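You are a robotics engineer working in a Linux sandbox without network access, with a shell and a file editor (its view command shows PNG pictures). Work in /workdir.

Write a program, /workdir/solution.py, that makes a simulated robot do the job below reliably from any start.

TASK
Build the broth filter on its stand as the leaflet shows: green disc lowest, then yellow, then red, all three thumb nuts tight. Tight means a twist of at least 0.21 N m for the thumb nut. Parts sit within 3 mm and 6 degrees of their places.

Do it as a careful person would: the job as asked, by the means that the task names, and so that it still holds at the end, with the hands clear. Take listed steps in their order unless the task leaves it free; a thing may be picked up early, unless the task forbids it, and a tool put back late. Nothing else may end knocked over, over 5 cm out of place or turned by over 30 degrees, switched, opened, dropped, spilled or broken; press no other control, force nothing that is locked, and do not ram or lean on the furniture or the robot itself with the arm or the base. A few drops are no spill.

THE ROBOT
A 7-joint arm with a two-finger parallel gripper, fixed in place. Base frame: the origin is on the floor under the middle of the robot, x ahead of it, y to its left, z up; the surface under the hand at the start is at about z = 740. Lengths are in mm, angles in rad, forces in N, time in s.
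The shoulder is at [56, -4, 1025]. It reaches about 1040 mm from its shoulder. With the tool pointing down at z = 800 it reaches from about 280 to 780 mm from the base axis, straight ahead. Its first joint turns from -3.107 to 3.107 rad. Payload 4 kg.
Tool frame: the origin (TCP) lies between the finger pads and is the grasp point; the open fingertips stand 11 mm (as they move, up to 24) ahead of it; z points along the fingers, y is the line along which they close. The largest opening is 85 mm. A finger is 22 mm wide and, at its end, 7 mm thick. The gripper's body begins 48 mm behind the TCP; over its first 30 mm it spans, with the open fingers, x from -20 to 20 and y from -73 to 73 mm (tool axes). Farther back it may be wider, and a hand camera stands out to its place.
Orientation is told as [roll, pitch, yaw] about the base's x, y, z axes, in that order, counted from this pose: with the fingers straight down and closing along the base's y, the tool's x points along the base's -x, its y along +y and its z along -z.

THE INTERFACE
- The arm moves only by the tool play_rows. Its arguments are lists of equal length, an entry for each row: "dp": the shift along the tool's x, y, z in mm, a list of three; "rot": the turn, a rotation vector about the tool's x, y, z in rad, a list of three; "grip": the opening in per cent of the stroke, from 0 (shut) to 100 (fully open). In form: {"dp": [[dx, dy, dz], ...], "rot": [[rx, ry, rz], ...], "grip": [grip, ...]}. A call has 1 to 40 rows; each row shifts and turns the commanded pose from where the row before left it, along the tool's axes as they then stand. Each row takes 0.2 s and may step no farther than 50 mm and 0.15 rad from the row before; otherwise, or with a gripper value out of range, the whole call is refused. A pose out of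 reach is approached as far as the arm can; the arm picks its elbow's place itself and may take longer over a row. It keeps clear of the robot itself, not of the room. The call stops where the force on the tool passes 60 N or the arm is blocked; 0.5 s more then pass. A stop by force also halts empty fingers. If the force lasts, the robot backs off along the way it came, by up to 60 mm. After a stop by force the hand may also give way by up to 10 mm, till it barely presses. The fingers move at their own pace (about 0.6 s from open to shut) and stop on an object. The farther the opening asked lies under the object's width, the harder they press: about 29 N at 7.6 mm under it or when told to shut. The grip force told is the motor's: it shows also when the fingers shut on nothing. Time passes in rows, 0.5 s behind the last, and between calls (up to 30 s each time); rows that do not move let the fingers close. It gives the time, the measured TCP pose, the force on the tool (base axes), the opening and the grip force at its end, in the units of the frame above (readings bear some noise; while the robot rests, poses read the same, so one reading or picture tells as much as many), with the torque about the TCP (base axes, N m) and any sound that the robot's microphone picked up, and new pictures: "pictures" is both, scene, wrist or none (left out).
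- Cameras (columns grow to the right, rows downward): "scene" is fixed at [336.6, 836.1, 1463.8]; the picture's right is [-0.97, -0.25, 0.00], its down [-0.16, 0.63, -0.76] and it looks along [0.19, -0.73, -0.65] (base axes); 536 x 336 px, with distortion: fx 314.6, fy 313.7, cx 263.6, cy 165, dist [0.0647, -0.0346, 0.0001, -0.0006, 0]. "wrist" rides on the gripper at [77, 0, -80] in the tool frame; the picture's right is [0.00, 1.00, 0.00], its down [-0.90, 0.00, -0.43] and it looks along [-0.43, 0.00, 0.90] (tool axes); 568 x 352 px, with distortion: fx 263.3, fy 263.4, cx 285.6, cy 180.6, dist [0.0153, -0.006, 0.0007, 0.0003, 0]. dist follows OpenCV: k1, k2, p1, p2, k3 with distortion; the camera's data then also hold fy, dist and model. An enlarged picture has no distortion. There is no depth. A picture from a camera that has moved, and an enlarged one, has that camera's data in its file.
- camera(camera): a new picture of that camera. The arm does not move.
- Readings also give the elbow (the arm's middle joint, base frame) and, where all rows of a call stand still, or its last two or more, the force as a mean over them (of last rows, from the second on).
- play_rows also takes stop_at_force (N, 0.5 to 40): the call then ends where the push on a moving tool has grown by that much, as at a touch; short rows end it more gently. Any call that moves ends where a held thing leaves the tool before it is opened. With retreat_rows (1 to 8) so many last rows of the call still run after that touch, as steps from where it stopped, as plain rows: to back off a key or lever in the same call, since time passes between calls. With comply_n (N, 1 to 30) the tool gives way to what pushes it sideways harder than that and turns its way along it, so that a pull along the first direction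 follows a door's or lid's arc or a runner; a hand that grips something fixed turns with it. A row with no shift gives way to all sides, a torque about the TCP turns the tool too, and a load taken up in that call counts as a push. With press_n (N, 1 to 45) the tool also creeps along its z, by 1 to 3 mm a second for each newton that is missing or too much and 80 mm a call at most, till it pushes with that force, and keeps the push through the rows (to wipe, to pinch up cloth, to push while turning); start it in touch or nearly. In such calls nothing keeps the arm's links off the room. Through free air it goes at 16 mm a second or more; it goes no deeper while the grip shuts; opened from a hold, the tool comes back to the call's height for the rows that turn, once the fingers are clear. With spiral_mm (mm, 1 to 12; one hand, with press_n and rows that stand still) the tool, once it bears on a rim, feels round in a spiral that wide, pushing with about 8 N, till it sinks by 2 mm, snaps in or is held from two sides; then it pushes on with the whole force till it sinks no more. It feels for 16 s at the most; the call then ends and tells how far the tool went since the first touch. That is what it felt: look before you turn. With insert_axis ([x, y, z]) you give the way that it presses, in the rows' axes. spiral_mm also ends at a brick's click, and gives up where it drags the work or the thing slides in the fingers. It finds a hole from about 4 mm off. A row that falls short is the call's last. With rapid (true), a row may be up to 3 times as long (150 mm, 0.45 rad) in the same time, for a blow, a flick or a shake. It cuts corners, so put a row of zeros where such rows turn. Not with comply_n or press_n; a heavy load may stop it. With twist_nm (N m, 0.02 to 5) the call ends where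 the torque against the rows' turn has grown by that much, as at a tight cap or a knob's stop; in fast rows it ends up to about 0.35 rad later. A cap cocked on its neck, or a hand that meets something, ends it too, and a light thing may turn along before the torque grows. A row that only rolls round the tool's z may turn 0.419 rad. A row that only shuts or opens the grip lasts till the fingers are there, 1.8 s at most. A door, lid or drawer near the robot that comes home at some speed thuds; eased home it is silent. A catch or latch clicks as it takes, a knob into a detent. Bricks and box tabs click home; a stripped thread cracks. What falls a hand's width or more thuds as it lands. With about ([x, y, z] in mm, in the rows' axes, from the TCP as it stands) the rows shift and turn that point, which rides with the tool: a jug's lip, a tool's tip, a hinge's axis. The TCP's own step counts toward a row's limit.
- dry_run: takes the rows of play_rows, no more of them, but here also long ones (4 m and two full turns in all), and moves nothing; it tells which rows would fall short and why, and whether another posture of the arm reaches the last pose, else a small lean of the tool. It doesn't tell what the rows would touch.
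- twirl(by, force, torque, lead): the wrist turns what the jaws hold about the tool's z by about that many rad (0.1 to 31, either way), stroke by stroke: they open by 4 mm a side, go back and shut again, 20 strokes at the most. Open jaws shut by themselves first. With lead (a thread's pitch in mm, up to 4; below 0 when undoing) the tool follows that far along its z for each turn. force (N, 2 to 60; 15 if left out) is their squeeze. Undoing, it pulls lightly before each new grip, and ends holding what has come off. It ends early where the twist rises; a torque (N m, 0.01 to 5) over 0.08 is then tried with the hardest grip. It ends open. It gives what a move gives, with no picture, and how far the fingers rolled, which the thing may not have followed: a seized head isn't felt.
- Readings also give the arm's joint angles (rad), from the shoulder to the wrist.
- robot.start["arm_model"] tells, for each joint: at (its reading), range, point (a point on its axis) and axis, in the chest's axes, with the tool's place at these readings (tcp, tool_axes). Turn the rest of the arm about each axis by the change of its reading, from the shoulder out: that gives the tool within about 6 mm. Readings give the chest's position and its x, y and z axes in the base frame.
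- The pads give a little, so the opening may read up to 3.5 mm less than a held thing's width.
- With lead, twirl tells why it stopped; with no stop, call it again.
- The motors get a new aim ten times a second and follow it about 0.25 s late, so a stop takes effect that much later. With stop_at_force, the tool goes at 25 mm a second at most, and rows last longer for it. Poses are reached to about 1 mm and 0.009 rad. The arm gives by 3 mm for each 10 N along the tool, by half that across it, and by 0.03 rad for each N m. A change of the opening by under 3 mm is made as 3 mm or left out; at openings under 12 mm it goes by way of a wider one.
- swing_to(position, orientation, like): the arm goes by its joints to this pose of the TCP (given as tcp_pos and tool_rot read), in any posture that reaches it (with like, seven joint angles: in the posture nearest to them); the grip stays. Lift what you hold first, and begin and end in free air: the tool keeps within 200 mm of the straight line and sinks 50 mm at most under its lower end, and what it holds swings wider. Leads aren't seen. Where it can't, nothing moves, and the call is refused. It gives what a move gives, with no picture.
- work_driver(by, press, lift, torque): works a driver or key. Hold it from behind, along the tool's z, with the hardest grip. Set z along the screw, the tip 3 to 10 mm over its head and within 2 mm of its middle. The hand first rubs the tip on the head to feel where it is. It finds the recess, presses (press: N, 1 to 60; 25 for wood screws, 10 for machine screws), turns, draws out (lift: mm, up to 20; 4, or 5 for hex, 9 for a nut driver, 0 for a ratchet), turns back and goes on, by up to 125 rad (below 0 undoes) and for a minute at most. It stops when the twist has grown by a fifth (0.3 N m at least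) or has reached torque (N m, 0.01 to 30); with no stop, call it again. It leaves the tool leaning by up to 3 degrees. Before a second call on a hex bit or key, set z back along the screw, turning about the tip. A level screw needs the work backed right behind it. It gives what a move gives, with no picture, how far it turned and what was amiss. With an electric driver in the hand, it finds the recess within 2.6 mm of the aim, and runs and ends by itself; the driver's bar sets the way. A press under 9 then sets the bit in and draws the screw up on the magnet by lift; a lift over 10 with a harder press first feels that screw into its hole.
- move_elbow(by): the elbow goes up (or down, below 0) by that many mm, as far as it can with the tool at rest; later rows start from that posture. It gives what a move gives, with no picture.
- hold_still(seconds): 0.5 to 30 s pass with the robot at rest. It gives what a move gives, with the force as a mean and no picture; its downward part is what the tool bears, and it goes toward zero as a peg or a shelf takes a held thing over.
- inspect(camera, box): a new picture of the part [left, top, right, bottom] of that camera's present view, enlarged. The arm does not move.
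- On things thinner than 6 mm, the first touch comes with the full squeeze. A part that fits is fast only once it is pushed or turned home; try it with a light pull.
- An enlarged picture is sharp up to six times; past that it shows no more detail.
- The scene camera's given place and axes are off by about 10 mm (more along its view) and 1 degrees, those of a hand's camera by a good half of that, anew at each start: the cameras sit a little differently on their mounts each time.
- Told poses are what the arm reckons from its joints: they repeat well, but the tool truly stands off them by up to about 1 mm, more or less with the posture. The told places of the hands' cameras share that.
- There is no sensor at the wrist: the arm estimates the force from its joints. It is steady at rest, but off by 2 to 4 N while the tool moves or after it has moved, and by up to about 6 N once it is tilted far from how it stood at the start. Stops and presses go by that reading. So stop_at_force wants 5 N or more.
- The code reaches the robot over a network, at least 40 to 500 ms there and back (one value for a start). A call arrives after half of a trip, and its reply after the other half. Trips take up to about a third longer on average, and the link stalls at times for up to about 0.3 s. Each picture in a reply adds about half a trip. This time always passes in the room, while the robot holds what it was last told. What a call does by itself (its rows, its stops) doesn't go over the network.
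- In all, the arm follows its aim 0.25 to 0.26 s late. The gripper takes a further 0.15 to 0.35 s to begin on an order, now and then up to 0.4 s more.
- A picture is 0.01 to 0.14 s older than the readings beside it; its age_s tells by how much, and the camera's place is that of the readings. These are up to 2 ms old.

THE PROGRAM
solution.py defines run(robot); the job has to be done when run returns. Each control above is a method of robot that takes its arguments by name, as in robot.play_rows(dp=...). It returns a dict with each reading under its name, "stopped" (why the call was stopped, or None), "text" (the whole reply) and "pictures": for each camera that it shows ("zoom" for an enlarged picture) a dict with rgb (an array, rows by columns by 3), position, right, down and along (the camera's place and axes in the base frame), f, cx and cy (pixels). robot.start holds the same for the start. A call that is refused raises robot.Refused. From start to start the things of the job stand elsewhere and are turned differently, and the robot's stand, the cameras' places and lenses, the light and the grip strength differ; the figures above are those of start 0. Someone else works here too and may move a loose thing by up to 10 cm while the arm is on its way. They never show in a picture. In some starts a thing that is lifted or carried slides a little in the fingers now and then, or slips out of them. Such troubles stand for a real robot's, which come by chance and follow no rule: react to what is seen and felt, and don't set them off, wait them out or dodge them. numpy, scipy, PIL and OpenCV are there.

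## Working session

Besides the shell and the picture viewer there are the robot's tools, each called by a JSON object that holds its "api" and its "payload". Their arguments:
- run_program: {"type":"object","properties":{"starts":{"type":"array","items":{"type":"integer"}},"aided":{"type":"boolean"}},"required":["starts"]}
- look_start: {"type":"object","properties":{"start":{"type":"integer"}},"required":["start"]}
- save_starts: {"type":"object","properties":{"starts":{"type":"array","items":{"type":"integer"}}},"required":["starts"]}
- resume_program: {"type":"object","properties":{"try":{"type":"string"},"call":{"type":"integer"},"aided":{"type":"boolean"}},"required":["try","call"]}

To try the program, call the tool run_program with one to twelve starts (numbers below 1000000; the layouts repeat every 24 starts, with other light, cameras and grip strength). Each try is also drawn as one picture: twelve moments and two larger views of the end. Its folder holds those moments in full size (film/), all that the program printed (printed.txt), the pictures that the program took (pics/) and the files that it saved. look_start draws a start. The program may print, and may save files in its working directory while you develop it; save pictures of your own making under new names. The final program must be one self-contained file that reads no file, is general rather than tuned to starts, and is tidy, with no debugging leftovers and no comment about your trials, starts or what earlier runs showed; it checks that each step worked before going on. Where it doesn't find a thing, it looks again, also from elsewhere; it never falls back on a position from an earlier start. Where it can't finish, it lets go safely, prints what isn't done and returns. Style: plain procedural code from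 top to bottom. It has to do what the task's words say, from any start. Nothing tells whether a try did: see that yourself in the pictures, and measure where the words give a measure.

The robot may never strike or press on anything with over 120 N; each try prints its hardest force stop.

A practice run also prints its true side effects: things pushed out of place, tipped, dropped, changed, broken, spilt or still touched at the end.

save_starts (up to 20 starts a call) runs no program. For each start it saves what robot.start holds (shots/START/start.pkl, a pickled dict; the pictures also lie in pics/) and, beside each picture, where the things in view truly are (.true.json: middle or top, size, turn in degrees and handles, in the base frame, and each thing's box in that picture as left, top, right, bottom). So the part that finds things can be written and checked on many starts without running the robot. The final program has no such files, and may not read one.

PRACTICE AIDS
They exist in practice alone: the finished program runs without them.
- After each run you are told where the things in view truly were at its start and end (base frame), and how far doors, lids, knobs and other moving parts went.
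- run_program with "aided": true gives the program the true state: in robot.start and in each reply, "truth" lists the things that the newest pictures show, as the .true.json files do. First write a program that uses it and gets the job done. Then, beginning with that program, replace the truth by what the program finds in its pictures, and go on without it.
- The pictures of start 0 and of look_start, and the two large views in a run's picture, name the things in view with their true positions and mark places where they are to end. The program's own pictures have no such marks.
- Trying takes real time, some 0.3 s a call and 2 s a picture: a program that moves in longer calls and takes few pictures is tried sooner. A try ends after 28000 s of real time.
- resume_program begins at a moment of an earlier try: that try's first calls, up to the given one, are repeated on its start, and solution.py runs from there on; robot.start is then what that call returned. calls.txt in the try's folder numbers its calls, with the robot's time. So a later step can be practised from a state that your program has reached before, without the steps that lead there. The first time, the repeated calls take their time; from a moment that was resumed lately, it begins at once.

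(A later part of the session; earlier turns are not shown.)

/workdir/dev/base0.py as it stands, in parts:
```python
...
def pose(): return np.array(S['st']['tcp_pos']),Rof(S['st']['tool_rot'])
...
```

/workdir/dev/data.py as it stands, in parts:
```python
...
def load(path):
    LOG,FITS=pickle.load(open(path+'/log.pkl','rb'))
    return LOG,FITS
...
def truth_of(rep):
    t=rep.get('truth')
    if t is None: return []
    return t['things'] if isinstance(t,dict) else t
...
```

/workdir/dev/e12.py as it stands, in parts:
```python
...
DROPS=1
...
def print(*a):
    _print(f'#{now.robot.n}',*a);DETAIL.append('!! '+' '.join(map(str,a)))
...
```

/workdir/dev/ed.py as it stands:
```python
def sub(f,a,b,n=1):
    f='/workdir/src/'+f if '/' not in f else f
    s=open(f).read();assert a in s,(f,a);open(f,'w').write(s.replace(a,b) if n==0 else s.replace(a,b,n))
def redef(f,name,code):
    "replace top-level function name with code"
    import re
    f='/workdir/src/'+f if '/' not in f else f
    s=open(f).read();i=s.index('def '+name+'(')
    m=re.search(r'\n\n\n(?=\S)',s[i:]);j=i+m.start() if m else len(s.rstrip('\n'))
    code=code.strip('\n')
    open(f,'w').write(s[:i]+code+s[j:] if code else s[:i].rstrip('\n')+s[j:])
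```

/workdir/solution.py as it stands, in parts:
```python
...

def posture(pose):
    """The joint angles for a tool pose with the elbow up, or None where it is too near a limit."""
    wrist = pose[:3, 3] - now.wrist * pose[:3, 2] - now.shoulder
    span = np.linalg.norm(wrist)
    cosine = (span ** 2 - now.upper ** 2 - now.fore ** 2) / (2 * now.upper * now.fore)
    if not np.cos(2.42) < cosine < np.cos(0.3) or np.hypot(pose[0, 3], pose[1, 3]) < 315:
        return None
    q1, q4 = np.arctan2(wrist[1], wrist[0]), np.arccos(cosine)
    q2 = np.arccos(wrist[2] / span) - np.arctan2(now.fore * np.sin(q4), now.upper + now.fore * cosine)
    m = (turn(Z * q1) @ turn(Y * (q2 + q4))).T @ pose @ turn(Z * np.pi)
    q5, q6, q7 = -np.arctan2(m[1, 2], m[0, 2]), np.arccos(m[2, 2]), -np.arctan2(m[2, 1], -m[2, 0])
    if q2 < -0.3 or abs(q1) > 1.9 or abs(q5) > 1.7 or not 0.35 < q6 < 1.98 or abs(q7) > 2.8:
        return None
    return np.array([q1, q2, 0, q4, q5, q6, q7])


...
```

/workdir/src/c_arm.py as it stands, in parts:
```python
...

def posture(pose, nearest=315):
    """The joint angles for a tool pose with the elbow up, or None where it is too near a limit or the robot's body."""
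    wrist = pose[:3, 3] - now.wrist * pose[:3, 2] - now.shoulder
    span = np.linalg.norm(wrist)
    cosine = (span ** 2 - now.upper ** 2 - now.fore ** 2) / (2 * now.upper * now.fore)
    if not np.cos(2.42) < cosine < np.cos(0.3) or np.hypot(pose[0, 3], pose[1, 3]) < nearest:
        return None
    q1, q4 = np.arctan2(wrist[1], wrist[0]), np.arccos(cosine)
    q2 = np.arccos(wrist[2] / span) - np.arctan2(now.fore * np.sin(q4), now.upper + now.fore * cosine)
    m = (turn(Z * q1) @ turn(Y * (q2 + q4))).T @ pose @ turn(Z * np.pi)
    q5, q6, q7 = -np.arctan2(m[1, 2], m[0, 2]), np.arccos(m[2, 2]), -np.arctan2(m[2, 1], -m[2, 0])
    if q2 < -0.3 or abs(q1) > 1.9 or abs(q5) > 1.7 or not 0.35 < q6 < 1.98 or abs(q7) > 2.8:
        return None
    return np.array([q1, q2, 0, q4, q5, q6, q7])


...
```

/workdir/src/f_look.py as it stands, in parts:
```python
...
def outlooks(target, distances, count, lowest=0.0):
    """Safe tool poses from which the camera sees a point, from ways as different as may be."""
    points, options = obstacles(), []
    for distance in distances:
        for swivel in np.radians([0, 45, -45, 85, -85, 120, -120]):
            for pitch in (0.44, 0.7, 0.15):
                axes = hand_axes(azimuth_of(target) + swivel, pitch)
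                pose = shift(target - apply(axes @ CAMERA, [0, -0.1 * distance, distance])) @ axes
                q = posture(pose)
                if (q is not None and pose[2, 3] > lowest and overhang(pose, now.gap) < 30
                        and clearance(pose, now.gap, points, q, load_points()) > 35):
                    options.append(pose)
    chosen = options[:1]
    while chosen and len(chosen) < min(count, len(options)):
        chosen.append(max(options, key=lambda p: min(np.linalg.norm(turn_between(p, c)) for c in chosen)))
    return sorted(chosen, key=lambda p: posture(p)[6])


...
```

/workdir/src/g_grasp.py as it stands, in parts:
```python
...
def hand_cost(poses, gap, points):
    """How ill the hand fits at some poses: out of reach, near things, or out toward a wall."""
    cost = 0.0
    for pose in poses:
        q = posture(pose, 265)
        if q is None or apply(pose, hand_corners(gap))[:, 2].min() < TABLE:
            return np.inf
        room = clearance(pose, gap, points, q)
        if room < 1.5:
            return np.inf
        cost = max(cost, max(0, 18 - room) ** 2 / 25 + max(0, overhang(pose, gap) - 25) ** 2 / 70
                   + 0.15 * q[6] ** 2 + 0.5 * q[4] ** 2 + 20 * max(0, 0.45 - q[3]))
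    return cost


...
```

{"api": "run_program", "payload": {"starts": [5,6,11,14,15,17,0,3], "aided": true}}

```text
start 5: the program ran to its end; ended at 1235 s after 576 calls; force stops 0; side effects: none; picture: runs/036_start5/film.png
truly, at the start (base frame, mm): filter stand middle [297.0, 470.0, 874.0], turned 131.0 degrees; steel beaker middle [355.0, 656.0, 781.0], turned 29.0 degrees; funnel plate middle [370.0, 150.0, 753.0], turned -176.0 degrees; seal ring middle [165.0, 381.0, 749.0], turned -43.0 degrees; fine filter disc middle [88.0, 637.0, 753.0], turned -44.0 degrees; seal ring middle [159.0, 564.0, 749.0], turned -50.0 degrees; medium filter disc middle [84.0, 460.0, 753.0], turned -159.0 degrees; seal ring middle [5.0, 577.0, 749.0], turned -137.0 degrees; coarse filter disc middle [258.0, 290.0, 753.0], turned 164.0 degrees; seal ring middle [191.0, 748.0, 749.0], turned 143.0 degrees; filter hopper middle [555.0, 293.0, 769.0], turned -49.0 degrees; long sleeve middle [581.0, 22.0, 794.0], turned -49.0 degrees; thick washer middle [667.0, 171.0, 744.0], turned -147.0 degrees; long sleeve middle [623.0, 59.0, 794.0], turned -49.0 degrees; thick washer middle [825.0, 162.0, 744.0], turned -97.0 degrees; long sleeve middle [664.0, 95.0, 794.0], turned -49.0 degrees
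truly, at the end (base frame, mm): filter stand middle [297.0, 470.0, 874.0], turned 131.0 degrees; steel beaker middle [309.0, 480.0, 799.0], turned -111.0 degrees; funnel plate middle [327.0, 474.0, 862.0], turned -109.0 degrees; seal ring middle [309.0, 480.0, 876.0], turned -82.0 degrees; fine filter disc middle [309.0, 480.0, 891.0], turned -5.0 degrees; seal ring middle [309.0, 481.0, 905.0], turned -79.0 degrees; medium filter disc middle [310.0, 481.0, 920.0], turned 152.0 degrees; seal ring middle [310.0, 481.0, 934.0], turned 173.0 degrees; coarse filter disc middle [310.0, 481.0, 949.0], turned 144.0 degrees; seal ring middle [309.0, 481.0, 963.0], turned 139.0 degrees; filter hopper middle [306.0, 499.0, 994.0], turned 11.0 degrees; long sleeve middle [251.0, 430.0, 806.0], turned -128.0 degrees; thick washer middle [381.0, 455.0, 990.0], turned -12.0 degrees; long sleeve middle [381.0, 454.0, 806.0], turned 52.0 degrees; thick washer middle [295.0, 554.0, 990.0], turned -125.0 degrees; long sleeve middle [294.0, 554.0, 806.0], turned 31.0 degrees
#322 DROP washer at [466.0, 240.0, 950.0]
#323 washer: the washer is not in the fingers; trying again.
#355 washer: the washer had shifted in the fingers; trying again.
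#572 DONE
#576 cpu 112 calls 577

start 6: the program ran to its end; ended at 1845 s after 903 calls; force stops 0; side effects: none; picture: runs/036_start6/film.png
truly, at the start (base frame, mm): filter stand middle [324.0, 415.0, 874.0], turned -45.0 degrees; steel beaker middle [43.0, 430.0, 781.0], turned -48.0 degrees; funnel plate middle [397.0, 195.0, 753.0], turned -43.0 degrees; seal ring middle [191.0, 281.0, 749.0], turned 112.0 degrees; fine filter disc middle [70.0, 691.0, 753.0], turned -39.0 degrees; seal ring middle [235.0, 607.0, 749.0], turned -66.0 degrees; medium filter disc middle [372.0, 575.0, 753.0], turned -164.0 degrees; seal ring middle [-71.0, 594.0, 749.0], turned -42.0 degrees; coarse filter disc middle [160.0, 496.0, 753.0], turned 52.0 degrees; seal ring middle [308.0, 709.0, 749.0], turned 48.0 degrees; filter hopper middle [525.0, 331.0, 769.0], turned -46.0 degrees; long sleeve middle [538.0, 52.0, 794.0], turned -46.0 degrees; thick washer middle [741.0, 173.0, 744.0], turned -27.0 degrees; long sleeve middle [578.0, 90.0, 794.0], turned -46.0 degrees; thick washer middle [668.0, 110.0, 744.0], turned 128.0 degrees; long sleeve middle [618.0, 128.0, 794.0], turned -46.0 degrees
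truly, at the end (base frame, mm): filter stand middle [324.0, 413.0, 874.0], turned -47.0 degrees; steel beaker middle [314.0, 404.0, 799.0], turned -34.0 degrees; funnel plate middle [296.0, 409.0, 862.0], turned 73.0 degrees; seal ring middle [315.0, 403.0, 876.0], turned -8.0 degrees; seal ring middle [315.0, 404.0, 905.0], turned -111.0 degrees; medium filter disc middle [315.0, 404.0, 920.0], turned -122.0 degrees; seal ring middle [314.0, 403.0, 963.0], turned -73.0 degrees; coarse filter disc middle [314.0, 404.0, 949.0], turned 15.0 degrees; seal ring middle [315.0, 404.0, 934.0], turned 136.0 degrees; filter hopper middle [327.0, 416.0, 993.0], turned -47.0 degrees; thick washer middle [240.0, 425.0, 990.0], turned -60.0 degrees; long sleeve middle [241.0, 424.0, 806.0], turned -28.0 degrees; thick washer middle [330.0, 328.0, 990.0], turned -55.0 degrees; thick washer middle [369.0, 454.0, 990.0], turned -151.0 degrees; thumb nut middle [241.0, 425.0, 1002.0], turned -16.0 degrees; thumb nut middle [369.0, 455.0, 1002.0], turned 97.0 degrees
#156 funnel: the funnel is not where it was; trying again.
#187 funnel: the funnel is not in the fingers; trying again.
#238 DROP green at [70.0, 668.0, 901.0]
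#239 green: the green is not in the fingers; trying again.
#271 ring: the ring is not in the fingers; trying again.
#557 nut: the nut is not in the fingers; trying again.
#657 nut: the arm was stopped on its way (the held thing left the tool; the commanded pose is now the measured one); trying again.
#658 nut: the nut is not in the fingers; trying again.
#697 nut: the nut had shifted in the fingers; trying again.
#724 nut: the nut had shifted in the fingers; trying again.
#761 nut: the nut had shifted in the fingers; trying again.
#901 DONE
#903 cpu 191 calls 904

start 11: the program ran to its end; ended at 2021 s after 793 calls; force stops 0; side effects: none; picture: runs/036_start11/film.png
truly, at the start (base frame, mm): filter stand middle [489.0, 293.0, 874.0], turned -39.0 degrees; steel beaker middle [564.0, 465.0, 781.0], turned -64.0 degrees; funnel plate middle [510.0, 21.0, 753.0], turned -48.0 degrees; seal ring middle [381.0, 143.0, 749.0], turned -31.0 degrees; fine filter disc middle [254.0, 609.0, 753.0], turned -49.0 degrees; seal ring middle [328.0, 405.0, 749.0], turned -41.0 degrees; medium filter disc middle [181.0, 349.0, 753.0], turned -47.0 degrees; seal ring middle [109.0, 454.0, 749.0], turned -39.0 degrees; coarse filter disc middle [255.0, 268.0, 753.0], turned -145.0 degrees; seal ring middle [427.0, 580.0, 749.0], turned -180.0 degrees; filter hopper middle [669.0, 195.0, 769.0], turned -43.0 degrees; long sleeve middle [690.0, -118.0, 794.0], turned -50.0 degrees; thick washer middle [621.0, 82.0, 744.0], turned -51.0 degrees; long sleeve middle [732.0, -83.0, 794.0], turned -50.0 degrees; thick washer middle [636.0, -107.0, 751.0], turned -33.0 degrees; long sleeve middle [774.0, -47.0, 794.0], turned -50.0 degrees
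truly, at the end (base frame, mm): filter stand middle [483.0, 293.0, 874.0], turned -39.0 degrees; funnel plate middle [486.0, 296.0, 862.0], turned -39.0 degrees; seal ring middle [474.0, 280.0, 876.0], turned -70.0 degrees; seal ring middle [475.0, 281.0, 934.0], turned -71.0 degrees; seal ring middle [476.0, 280.0, 905.0], turned -179.0 degrees; coarse filter disc middle [475.0, 281.0, 949.0], turned -154.0 degrees; seal ring middle [474.0, 281.0, 963.0], turned -100.0 degrees; filter hopper middle [486.0, 296.0, 994.0], turned -39.0 degrees; long sleeve middle [522.0, 340.0, 806.0], turned -96.0 degrees; thick washer middle [522.0, 340.0, 991.0], turned -46.0 degrees; long sleeve middle [399.0, 294.0, 806.0], turned -108.0 degrees; thick washer middle [501.0, 210.0, 990.0], turned -60.0 degrees; long sleeve middle [501.0, 210.0, 806.0], turned 151.0 degrees; thick washer middle [399.0, 294.0, 990.0], turned -15.0 degrees; thumb nut middle [522.0, 340.0, 1003.0], turned -129.0 degrees; thumb nut middle [399.0, 294.0, 1002.0], turned 137.0 degrees
#331 washer: the washer is not where it was; trying again.
#378 washer: the washer did not go down to its seat; trying again.
#466 DROP nut at [573.0, 76.0, 939.0]
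#467 nut: the nut is not in the fingers; trying again.
#512 nut: the stand is not where it was; trying again.
#561 nut: the nut had shifted in the fingers; trying again.
#637 nut: the nut had shifted in the fingers; trying again.
#668 nut: the nut had shifted in the fingers; trying again.
#791 DONE
#793 cpu 162 calls 794

start 14: the program ran to its end; ended at 1697 s after 840 calls; force stops 0; side effects: none; picture: runs/036_start14/film.png
truly, at the start (base frame, mm): filter stand middle [376.0, 410.0, 874.0], turned 41.0 degrees; steel beaker middle [398.0, 641.0, 781.0], turned 110.0 degrees; funnel plate middle [414.0, 159.0, 753.0], turned -165.0 degrees; seal ring middle [185.0, 427.0, 749.0], turned -132.0 degrees; fine filter disc middle [61.0, 621.0, 753.0], turned -30.0 degrees; seal ring middle [259.0, 534.0, 749.0], turned -79.0 degrees; medium filter disc middle [36.0, 463.0, 753.0], turned -42.0 degrees; seal ring middle [-42.0, 554.0, 749.0], turned 124.0 degrees; coarse filter disc middle [229.0, 314.0, 753.0], turned -165.0 degrees; seal ring middle [308.0, 718.0, 749.0], turned -130.0 degrees; filter hopper middle [531.0, 303.0, 769.0], turned -45.0 degrees; long sleeve middle [623.0, 10.0, 794.0], turned -44.0 degrees; thick washer middle [312.0, 246.0, 744.0], turned -177.0 degrees; long sleeve middle [662.0, 49.0, 794.0], turned -44.0 degrees; thick washer middle [777.0, 171.0, 744.0], turned -146.0 degrees; long sleeve middle [700.0, 89.0, 794.0], turned -44.0 degrees
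truly, at the end (base frame, mm): 
#294 DROP hopper at [546.0, 261.0, 977.0]
#295 hopper: the hopper is not in the fingers; trying again.
#340 hopper: the fingers met something beside the hopper; trying again.
#366 hopper: there is no clear way for the arm; trying again.
#371 hopper: the hopper cannot be seated as it is held; trying again.
#435 hopper: the fingers met something beside the hopper; trying again.
#456 hopper: the fingers met something beside the hopper; trying again.
#514 ring: the ring is not in the fingers; trying again.
#565 ring: the ring is not in the fingers; trying again.
#608 ring: the ring is not in the fingers; trying again.
#779 hopper: the fingers met something beside the hopper; trying again.
#798 hopper: the fingers met something beside the hopper; trying again.
#818 hopper: the fingers met something beside the hopper; trying again.
#838 hopper: the fingers met something beside the hopper; trying again.
#838 STOPPED the fingers met something beside the hopper
#840 cpu 306 calls 841

start 15: the program ran to its end; ended at 966 s after 402 calls; force stops 0; side effects: none; picture: runs/036_start15/film.png
truly, at the start (base frame, mm): filter stand middle [418.0, 442.0, 874.0], turned -38.0 degrees; steel beaker middle [393.0, 687.0, 781.0], turned -148.0 degrees; funnel plate middle [462.0, 190.0, 753.0], turned 44.0 degrees; seal ring middle [184.0, 414.0, 749.0], turned 149.0 degrees; fine filter disc middle [84.0, 641.0, 753.0], turned -37.0 degrees; seal ring middle [248.0, 564.0, 749.0], turned -24.0 degrees; medium filter disc middle [102.0, 513.0, 753.0], turned -46.0 degrees; seal ring middle [-4.0, 581.0, 749.0], turned -54.0 degrees; coarse filter disc middle [289.0, 322.0, 753.0], turned 54.0 degrees; seal ring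 middle [277.0, 743.0, 749.0], turned 119.0 degrees; filter hopper middle [591.0, 318.0, 769.0], turned -44.0 degrees; long sleeve middle [634.0, 50.0, 794.0], turned -45.0 degrees; thick washer middle [624.0, 185.0, 756.0], turned -85.0 degrees; long sleeve middle [672.0, 89.0, 794.0], turned -45.0 degrees; thick washer middle [799.0, 118.0, 744.0], turned 8.0 degrees; long sleeve middle [711.0, 128.0, 794.0], turned -45.0 degrees
truly, at the end (base frame, mm): filter stand middle [418.0, 442.0, 874.0], turned -38.0 degrees; steel beaker middle [393.0, 687.0, 781.0], turned -148.0 degrees; funnel plate middle [462.0, 190.0, 753.0], turned 44.0 degrees; seal ring middle [184.0, 414.0, 749.0], turned 149.0 degrees; fine filter disc middle [84.0, 641.0, 753.0], turned -37.0 degrees; seal ring middle [248.0, 564.0, 749.0], turned -24.0 degrees; medium filter disc middle [102.0, 513.0, 753.0], turned -46.0 degrees; seal ring middle [-4.0, 581.0, 749.0], turned -54.0 degrees; coarse filter disc middle [289.0, 322.0, 753.0], turned 54.0 degrees; seal ring middle [277.0, 743.0, 749.0], turned 119.0 degrees; filter hopper middle [591.0, 318.0, 769.0], turned -44.0 degrees; long sleeve middle [455.0, 491.0, 806.0], turned 101.0 degrees; thick washer middle [624.0, 185.0, 756.0], turned -85.0 degrees; long sleeve middle [386.0, 342.0, 748.0], turned -113.0 degrees; thick washer middle [799.0, 118.0, 744.0], turned 8.0 degrees; long sleeve middle [334.0, 439.0, 806.0], turned -14.0 degrees
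#95 DROP sleeve at [426.0, 274.0, 943.0]
#96 sleeve: the sleeve is not in the fingers; trying again.
#179 sleeve: the sleeve cannot be reached as it lies; trying again.
#204 sleeve: the sleeve cannot be reached as it lies; trying again.
#228 sleeve: the sleeve cannot be reached as it lies; trying again.
#253 sleeve: the sleeve cannot be reached as it lies; trying again.
#278 sleeve: the sleeve cannot be reached as it lies; trying again.
#303 sleeve: the sleeve cannot be reached as it lies; trying again.
#326 sleeve: the sleeve cannot be reached as it lies; trying again.
#350 sleeve: the sleeve cannot be reached as it lies; trying again.
#374 sleeve: the sleeve cannot be reached as it lies; trying again.
#399 sleeve: the sleeve cannot be reached as it lies; trying again.
#399 STOPPED the sleeve cannot be reached as it lies
#402 cpu 121 calls 403

start 17: the program ran to its end; ended at 1056 s after 452 calls; force stops 0; side effects: none; picture: runs/036_start17/film.png
truly, at the start (base frame, mm): filter stand middle [486.0, -94.0, 874.0], turned -91.0 degrees; steel beaker middle [653.0, -12.0, 781.0], turned 1.0 degrees; funnel plate middle [338.0, -337.0, 753.0], turned 165.0 degrees; seal ring middle [325.0, -93.0, 749.0], turned -171.0 degrees; fine filter disc middle [472.0, 230.0, 753.0], turned 153.0 degrees; seal ring middle [455.0, 89.0, 749.0], turned 155.0 degrees; medium filter disc middle [330.0, 128.0, 753.0], turned 90.0 degrees; seal ring middle [316.0, 262.0, 749.0], turned -99.0 degrees; coarse filter disc middle [298.0, 18.0, 753.0], turned -91.0 degrees; seal ring middle [595.0, 208.0, 749.0], turned -118.0 degrees; filter hopper middle [537.0, -354.0, 769.0], turned -76.0 degrees; long sleeve middle [385.0, -568.0, 794.0], turned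 -89.0 degrees; thick washer middle [369.0, -172.0, 744.0], turned 169.0 degrees; long sleeve middle [440.0, -567.0, 794.0], turned -89.0 degrees; thick washer middle [408.0, -456.0, 751.0], turned 166.0 degrees; long sleeve middle [494.0, -567.0, 794.0], turned -89.0 degrees
truly, at the end (base frame, mm): filter stand middle [486.0, -94.0, 874.0], turned -91.0 degrees; steel beaker middle [472.0, -95.0, 799.0], turned 80.0 degrees; funnel plate middle [461.0, -111.0, 862.0], turned 149.0 degrees; seal ring middle [471.0, -96.0, 876.0], turned -144.0 degrees; seal ring middle [472.0, -97.0, 934.0], turned 103.0 degrees; medium filter disc middle [471.0, -97.0, 920.0], turned -110.0 degrees; seal ring middle [471.0, -97.0, 905.0], turned 151.0 degrees; coarse filter disc middle [298.0, 18.0, 753.0], turned -91.0 degrees; seal ring middle [595.0, 208.0, 749.0], turned -118.0 degrees; filter hopper middle [537.0, -354.0, 769.0], turned -76.0 degrees; long sleeve middle [547.0, -95.0, 806.0], turned -148.0 degrees; thick washer middle [369.0, -172.0, 744.0], turned 169.0 degrees; long sleeve middle [434.0, -28.0, 806.0], turned -158.0 degrees; thick washer middle [408.0, -457.0, 751.0], turned 165.0 degrees; long sleeve middle [433.0, -159.0, 806.0], turned 112.0 degrees; thick washer middle [312.0, -652.0, 744.0], turned 38.0 degrees
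#195 funnel: the funnel is not in the fingers; trying again.
#240 DROP green at [471.0, 230.0, 902.0]
#241 green: the green is not in the fingers; trying again.
#318 red: the red cannot be reached; trying again.
#333 red: the red cannot be reached; trying again.
#349 red: the red cannot be reached; trying again.
#366 red: the red cannot be reached; trying again.
#381 red: the red cannot be reached; trying again.
#392 red: the red cannot be reached; trying again.
#407 red: the red cannot be reached; trying again.
#418 red: the red cannot be reached; trying again.
#435 red: the red cannot be reached; trying again.
#450 red: the red cannot be reached; trying again.
#450 STOPPED the red cannot be reached
#452 cpu 101 calls 453

start 0: the program ran to its end; ended at 1266 s after 584 calls; force stops 0; side effects: none; picture: runs/036_start0/film.png
truly, at the start (base frame, mm): filter stand middle [581.0, 57.0, 874.0], turned -178.0 degrees; steel beaker middle [401.0, 19.0, 781.0], turned 17.0 degrees; funnel plate middle [416.0, -136.0, 753.0], turned -86.0 degrees; seal ring middle [370.0, 211.0, 749.0], turned 172.0 degrees; fine filter disc middle [498.0, 454.0, 753.0], turned -90.0 degrees; seal ring middle [510.0, 344.0, 749.0], turned -98.0 degrees; medium filter disc middle [486.0, 243.0, 753.0], turned -90.0 degrees; seal ring middle [394.0, 429.0, 749.0], turned -101.0 degrees; coarse filter disc middle [644.0, 214.0, 753.0], turned -175.0 degrees; seal ring middle [666.0, 464.0, 749.0], turned -105.0 degrees; filter hopper middle [611.0, -128.0, 769.0], turned -87.0 degrees; long sleeve middle [401.0, -345.0, 794.0], turned -96.0 degrees; thick washer middle [516.0, -463.0, 744.0], turned 78.0 degrees; long sleeve middle [455.0, -351.0, 794.0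], turned -96.0 degrees; thick washer middle [392.0, -419.0, 744.0], turned -171.0 degrees; long sleeve middle [510.0, -357.0, 794.0], turned -96.0 degrees
truly, at the end (base frame, mm): filter stand middle [583.0, 57.0, 874.0], turned -179.0 degrees; steel beaker middle [583.0, 71.0, 799.0], turned -12.0 degrees; funnel plate middle [600.0, 81.0, 862.0], turned -59.0 degrees; seal ring middle [583.0, 71.0, 876.0], turned 165.0 degrees; fine filter disc middle [584.0, 72.0, 891.0], turned -78.0 degrees; seal ring middle [584.0, 71.0, 934.0], turned -67.0 degrees; medium filter disc middle [583.0, 70.0, 920.0], turned -149.0 degrees; seal ring middle [583.0, 71.0, 905.0], turned -121.0 degrees; coarse filter disc middle [583.0, 71.0, 949.0], turned 147.0 degrees; seal ring middle [583.0, 70.0, 963.0], turned -23.0 degrees; filter hopper middle [599.0, 81.0, 994.0], turned -59.0 degrees; long sleeve middle [585.0, -5.0, 806.0], turned 84.0 degrees; thick washer middle [516.0, 108.0, 990.0], turned -66.0 degrees; long sleeve middle [647.0, 111.0, 806.0], turned -175.0 degrees; thick washer middle [584.0, -4.0, 991.0], turned 69.0 degrees; long sleeve middle [516.0, 108.0, 806.0], turned -57.0 degrees
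#85 sleeve: the stand is not as it was; trying again.
#322 washer: the fingers met something beside the washer; trying again.
#334 DROP washer at [637.0, -337.0, 986.0]
#335 washer: the washer is not in the fingers; trying again.
#346 washer: the fingers met something beside the washer; trying again.
#376 washer: the washer did not go down to its seat; trying again.
#580 DONE
#584 cpu 115 calls 585

start 3: the program ran to its end; ended at 1370 s after 548 calls; force stops 0; side effects: none; picture: runs/036_start3/film.png
truly, at the start (base frame, mm): filter stand middle [423.0, 314.0, 874.0], turned -46.0 degrees; steel beaker middle [393.0, 521.0, 781.0], turned 103.0 degrees; funnel plate middle [478.0, 96.0, 753.0], turned -42.0 degrees; seal ring middle [303.0, 214.0, 749.0], turned -45.0 degrees; fine filter disc middle [137.0, 567.0, 753.0], turned -45.0 degrees; seal ring middle [226.0, 502.0, 749.0], turned 74.0 degrees; medium filter disc middle [217.0, 291.0, 753.0], turned 43.0 degrees; seal ring middle [74.0, 468.0, 749.0], turned 40.0 degrees; coarse filter disc middle [289.0, 392.0, 753.0], turned -38.0 degrees; seal ring middle [330.0, 639.0, 749.0], turned 169.0 degrees; filter hopper middle [602.0, 207.0, 769.0], turned -42.0 degrees; long sleeve middle [669.0, -56.0, 794.0], turned -45.0 degrees; thick washer middle [543.0, -38.0, 744.0], turned 28.0 degrees; long sleeve middle [708.0, -17.0, 794.0], turned -45.0 degrees; thick washer middle [733.0, 165.0, 744.0], turned 38.0 degrees; long sleeve middle [747.0, 22.0, 794.0], turned -45.0 degrees
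truly, at the end (base frame, mm): filter stand middle [424.0, 316.0, 874.0], turned -47.0 degrees; funnel plate middle [427.0, 319.0, 862.0], turned -47.0 degrees; seal ring middle [413.0, 306.0, 876.0], turned -11.0 degrees; seal ring middle [414.0, 308.0, 934.0], turned 98.0 degrees; seal ring middle [414.0, 307.0, 905.0], turned 4.0 degrees; coarse filter disc middle [413.0, 307.0, 949.0], turned -95.0 degrees; seal ring middle [414.0, 307.0, 963.0], turned -119.0 degrees; filter hopper middle [427.0, 319.0, 993.0], turned -47.0 degrees; long sleeve middle [429.0, 232.0, 806.0], turned 164.0 degrees; thick washer middle [468.0, 358.0, 990.0], turned 72.0 degrees; long sleeve middle [468.0, 358.0, 806.0], turned -106.0 degrees; thick washer middle [430.0, 231.0, 990.0], turned -89.0 degrees; long sleeve middle [339.0, 328.0, 806.0], turned -179.0 degrees; thick washer middle [340.0, 327.0, 990.0], turned -136.0 degrees; thumb nut middle [468.0, 358.0, 1002.0], turned 118.0 degrees; thumb nut middle [430.0, 232.0, 1002.0], turned -139.0 degrees
#67 DROP sleeve at [663.0, -19.0, 948.0]
#68 sleeve: the sleeve is not in the fingers; trying again.
#546 DONE
#548 cpu 109 calls 549
```

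```bash
cd /workdir
python - <<'EOF'
import sys;sys.path.insert(0,'dev')
from ed import *
sub('c_arm.py','def posture(pose):\n    """The joint angles for a tool pose with the elbow up, or None where it is too near a limit."""','def posture(pose, nearest=315):\n    """The joint angles for a tool pose with the elbow up, or None where it is too near a limit or the robot\'s body."""')
sub('c_arm.py','np.hypot(pose[0, 3], pose[1, 3]) < 315','np.hypot(pose[0, 3], pose[1, 3]) < nearest')
sub('g_grasp.py','        q = posture(pose)\n        if q is None or apply','        q = posture(pose, 265)\n        if q is None or apply')
redef('a_head.py','wrap','')
EOF
grep -v 'fit#' runs/036_start14/detail.txt | sed -n '/DROP/,$p' | grep -v 'play_rows n[0-9]*  p.*g[0-9.]* q3=[-0-9.]* $' | grep -v 'mean force' | cut -c1-150 | head -24; python dev/pics.py 4 0.6 036_start14:336 :364 :433 :836 15:398 6:695 11:559 0:320
```

```text
!! DROP hopper at [546.0, 261.0, 977.0]
   #295 t566.7 play_rows n7  p[540.9, 267.2, 1091.1] F[-0.6, -0.9, 0.5] g16.7 q3=0.031 heard: thud
!! hopper: the hopper is not in the fingers; trying again.
   #299 t575.2 swing_to n0  p[540.6, 254.9, 1044.3] F[0.3, -0.1, 0.1] g16.7 q3=0.023 
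   #302 t581.9 swing_to n0  p[475.2, 230.8, 1035.5] F[-1.5, -0.7, -0.5] g16.7 q3=-0.028 
   #305 t588.5 swing_to n0  p[530.7, 274.1, 1044.2] F[-0.4, -0.8, -0.6] g16.7 q3=-0.026 
   #309 t600.6 swing_to n0  p[647.6, 160.9, 1045.0] F[0.4, -0.1, -0.9] g16.7 q3=0.0 
   conf washer [697.0, 152.0, 743.0] tilt 0 True
== 12 call 311 t 603.7
   #320 t622.1 swing_to n0  p[451.0, 256.4, 1035.2] F[-0.6, -1.2, -1.2] g16.7 q3=-0.094 
   conf hopper [648.0, 230.0, 769.0] tilt 180 True
   #325 t630.3 swing_to n0  p[651.1, 249.2, 904.8] F[1.3, -0.7, 0.2] g16.7 q3=0.031 
   #328 t637.6 swing_to n0  p[593.8, 208.5, 894.5] F[-0.4, -0.6, -0.7] g16.7 q3=-0.009 
   study hopper [648.1, 230.2, 768.1] tilt 180 True true [([630.0, 227.0, 769.0], [740.0, 798.0], 180)]
   #331 t652.9 swing_to n0  p[663.5, 217.3, 905.3] F[0.1, -0.8, -0.4] g16.7 q3=-0.002 
   #336 t664.0 play_rows n8 {'stop_at_force': 9} p[674.4, 190.9, 822.4] F[-1.0, -0.8, 0.3] g22.0 q3=0.353 stopped in row 4: the force on the tool chan
   #337 t665.5 play_rows n7 {'stop_at_force': 9} p[677.3, 193.5, 822.8] F[-1.9, -0.3, 0.0] g22.0 q3=0.346 stopped in row 4: the force on the tool chan
   #338 t667.0 play_rows n7 {'stop_at_force': 9} p[678.1, 195.0, 822.7] F[-1.6, -0.1, 0.3] g22.0 q3=0.339 stopped in row 4: the force on the tool chan
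   #339 t668.5 play_rows n7 {'stop_at_force': 9} p[677.7, 194.6, 822.7] F[-1.6, -0.3, 0.5] g22.0 q3=0.342 stopped in row 4: the force on the tool chan
!! hopper: the fingers met something beside the hopper; trying again.
== 12 call 346 t 672.9
   #347 t677.1 swing_to n0  p[671.1, 174.7, 984.7] F[-0.8, -0.4, -0.1] g22.0 q3=0.037 
   #352 t686.6 swing_to n0  p[601.8, 217.8, 893.1] F[-1.7, -0.8, -0.9] g22.0 q3=-0.01 
   study hopper [655.2, 238.5, 768.0] tilt 180 True true []
```

View /tmp/m.png

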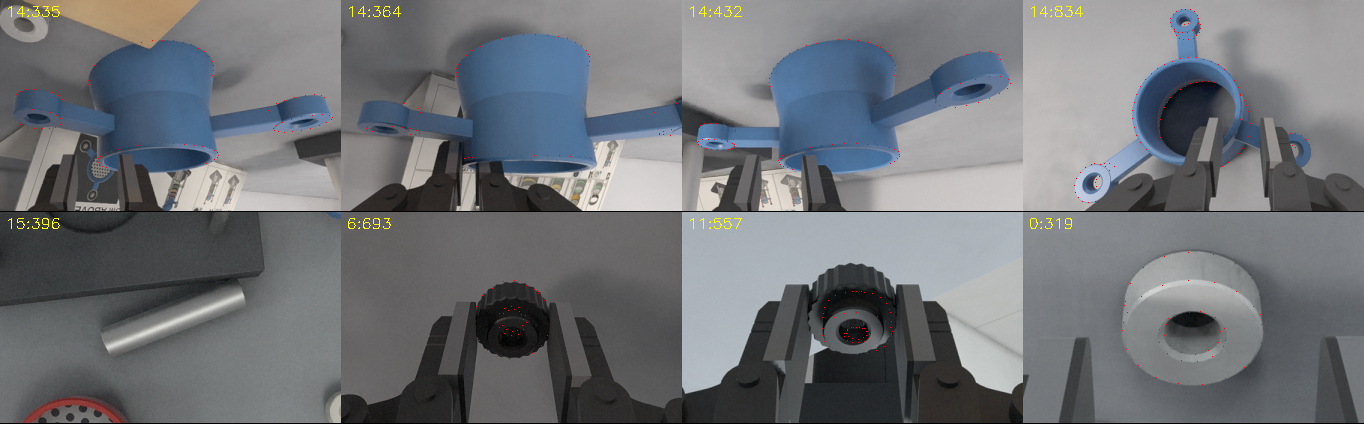

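```bash
cd /workdir
for s in 6 11; do grep -E 'conf nut|study nut|^!!' runs/036_start$s/detail.txt | tail -12 | cut -c1-130; done; python - <<'EOF'
exec(open('/workdir/dev/data.py').read())
for s in (6,11):
    LOG,F=load(f'runs/036_start{s}');seen={}
    for n,name,kw,rep,pics in LOG:
        for t in truth_of(rep):
            if t['name']=='thumb nut' and t['centre'][2]>995 and n>len(LOG)-120: seen[tuple(np.round(np.array(t['centre'][:2])/30))]=(n,t['centre'],t['tilt'])
    print(s,list(seen.values()))
EOF
grep -v 'fit#' runs/036_start0/detail.txt | sed -n '/#318 /,/#322 /p' | cut -c1-140;  grep 'fit#319' runs/036_start0/detail.txt | cut -c1-120; sed -n '/#36[5-9] /,/#376 /p' runs/036_start0/detail.txt | grep -v 'fit#.*washer' | cut -c1-135 | tail -9
```

```text
!! ring: the ring is not in the fingers; trying again.
!! nut: the nut is not in the fingers; trying again.
   conf nut [455.0, 353.0, 748.0] tilt 0 True
!! nut: the arm was stopped on its way (the held thing left the tool; the commanded pose is now the measured one); trying again.
!! nut: the nut is not in the fingers; trying again.
   conf nut [480.0, 344.0, 748.0] tilt 0 True
!! nut: the nut had shifted in the fingers; trying again.
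!! nut: the nut had shifted in the fingers; trying again.
!! nut: the nut had shifted in the fingers; trying again.
   conf nut [545.0, 331.0, 748.0] tilt 0 True
!! DONE
!! cpu 191 calls 904
!! DROP nut at [573.0, 76.0, 939.0]
!! nut: the nut is not in the fingers; trying again.
!! nut: the stand is not where it was; trying again.
   conf nut [559.0, 8.0, 749.0] tilt 10 True
   study nut [557.2, 8.8, 745.2] tilt 6 True true []
!! nut: the nut had shifted in the fingers; trying again.
   conf nut [562.0, 14.0, 748.0] tilt 0 True
!! nut: the nut had shifted in the fingers; trying again.
!! nut: the nut had shifted in the fingers; trying again.
   conf nut [593.0, 25.0, 748.0] tilt 0 True
!! DONE
!! cpu 162 calls 794
6 []
11 []
   #318 t576.3 play_rows n3  p[518.3, -458.0, 781.3] F[-3.2, 5.3, 3.6] g32.7 q3=-0.251 
   #320 t577.9 play_rows n5 {'stop_at_force': 9} p[516.2, -457.3, 771.3] F[-2.1, 1.7, -0.2] g32.7 q3=-0.25 stopped in row 4: the force on th
   #321 t579.0 play_rows n3 {'stop_at_force': 9} p[516.1, -456.9, 771.5] F[-1.2, -0.1, 0.5] g32.7 q3=-0.255 stopped in row 2: the force on t
   #322 t579.8 play_rows n1  p[517.0, -456.8, 787.5] F[-3.4, 2.4, 0.6] g32.7 q3=-0.262 
   fit#319 washer q0.62 e0.72 at [517.7, -462.1, 739.6] moved [-0.0, 0.0, 0.0] turn [0.0, 0.0, 0.0]
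   #365 t664.8 play_rows n24  p[648.1, 112.3, 1061.5] F[-3.0, -0.3, -0.3] g20.5 q3=-0.003 
   fit#368 rods q0.43 e0.52 at [579.3, 71.5, 740.0] moved [0.2, 0.3, 0.0] turn [0.0, 0.0, 0.0]
   #369 t667.3 play_rows n1  p[645.1, 116.7, 1060.0] F[-1.3, -0.2, 1.0] g20.5 q3=0.0 
   fit#372 rods q0.55 e0.54 at [579.5, 71.8, 740.0] moved [0.2, 0.3, 0.0] turn [0.0, 0.0, 0.0]
   #373 t669.7 play_rows n1  p[645.5, 115.8, 1047.0] F[-2.6, -1.1, -0.2] g20.5 q3=-0.002 
   #374 t670.5 play_rows n1  p[644.3, 115.6, 1037.8] F[-3.5, -0.8, -0.2] g20.5 q3=-0.003 
   #375 t672.3 play_rows n6 {'stop_at_force': 8} p[644.9, 116.5, 1025.3] F[-1.5, 1.7, -1.4] g20.5 q3=0.038 
   #376 t673.9 play_rows n5 {'stop_at_force': 13} p[644.9, 116.8, 1014.8] F[-2.2, 1.0, 1.9] g20.5 q3=0.035 
```

```bash
cd /workdir && wc -l src/*.py && ls runs | tail -20 && cat build.sh
```

```text
   98 src/a_head.py
   95 src/b_parts.py
  302 src/c_arm.py
  273 src/d_see.py
  365 src/e_find.py
  276 src/f_look.py
  152 src/g_grasp.py
  237 src/h_skills.py
  118 src/i_nuts.py
  155 src/z_run.py
 2071 total
034_start22
034_start23
035_start1
035_start11
035_start14
035_start15
035_start17
035_start22
035_start4
035_start5
035_start6
035_start7
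036_start0
036_start11
036_start14
036_start15
036_start17
036_start3
036_start5
036_start6
#!/bin/bash
# build.sh            -> final solution.py ; build.sh dev [experiment files] -> with hooks
cd /workdir
if [ "$1" = dev ]; then shift; cat src/*.py dev/hook.py "$@" > solution.py; else cat src/*.py > solution.py; fi
python -c "import ast;ast.parse(open('solution.py').read())" && wc -l solution.py
```

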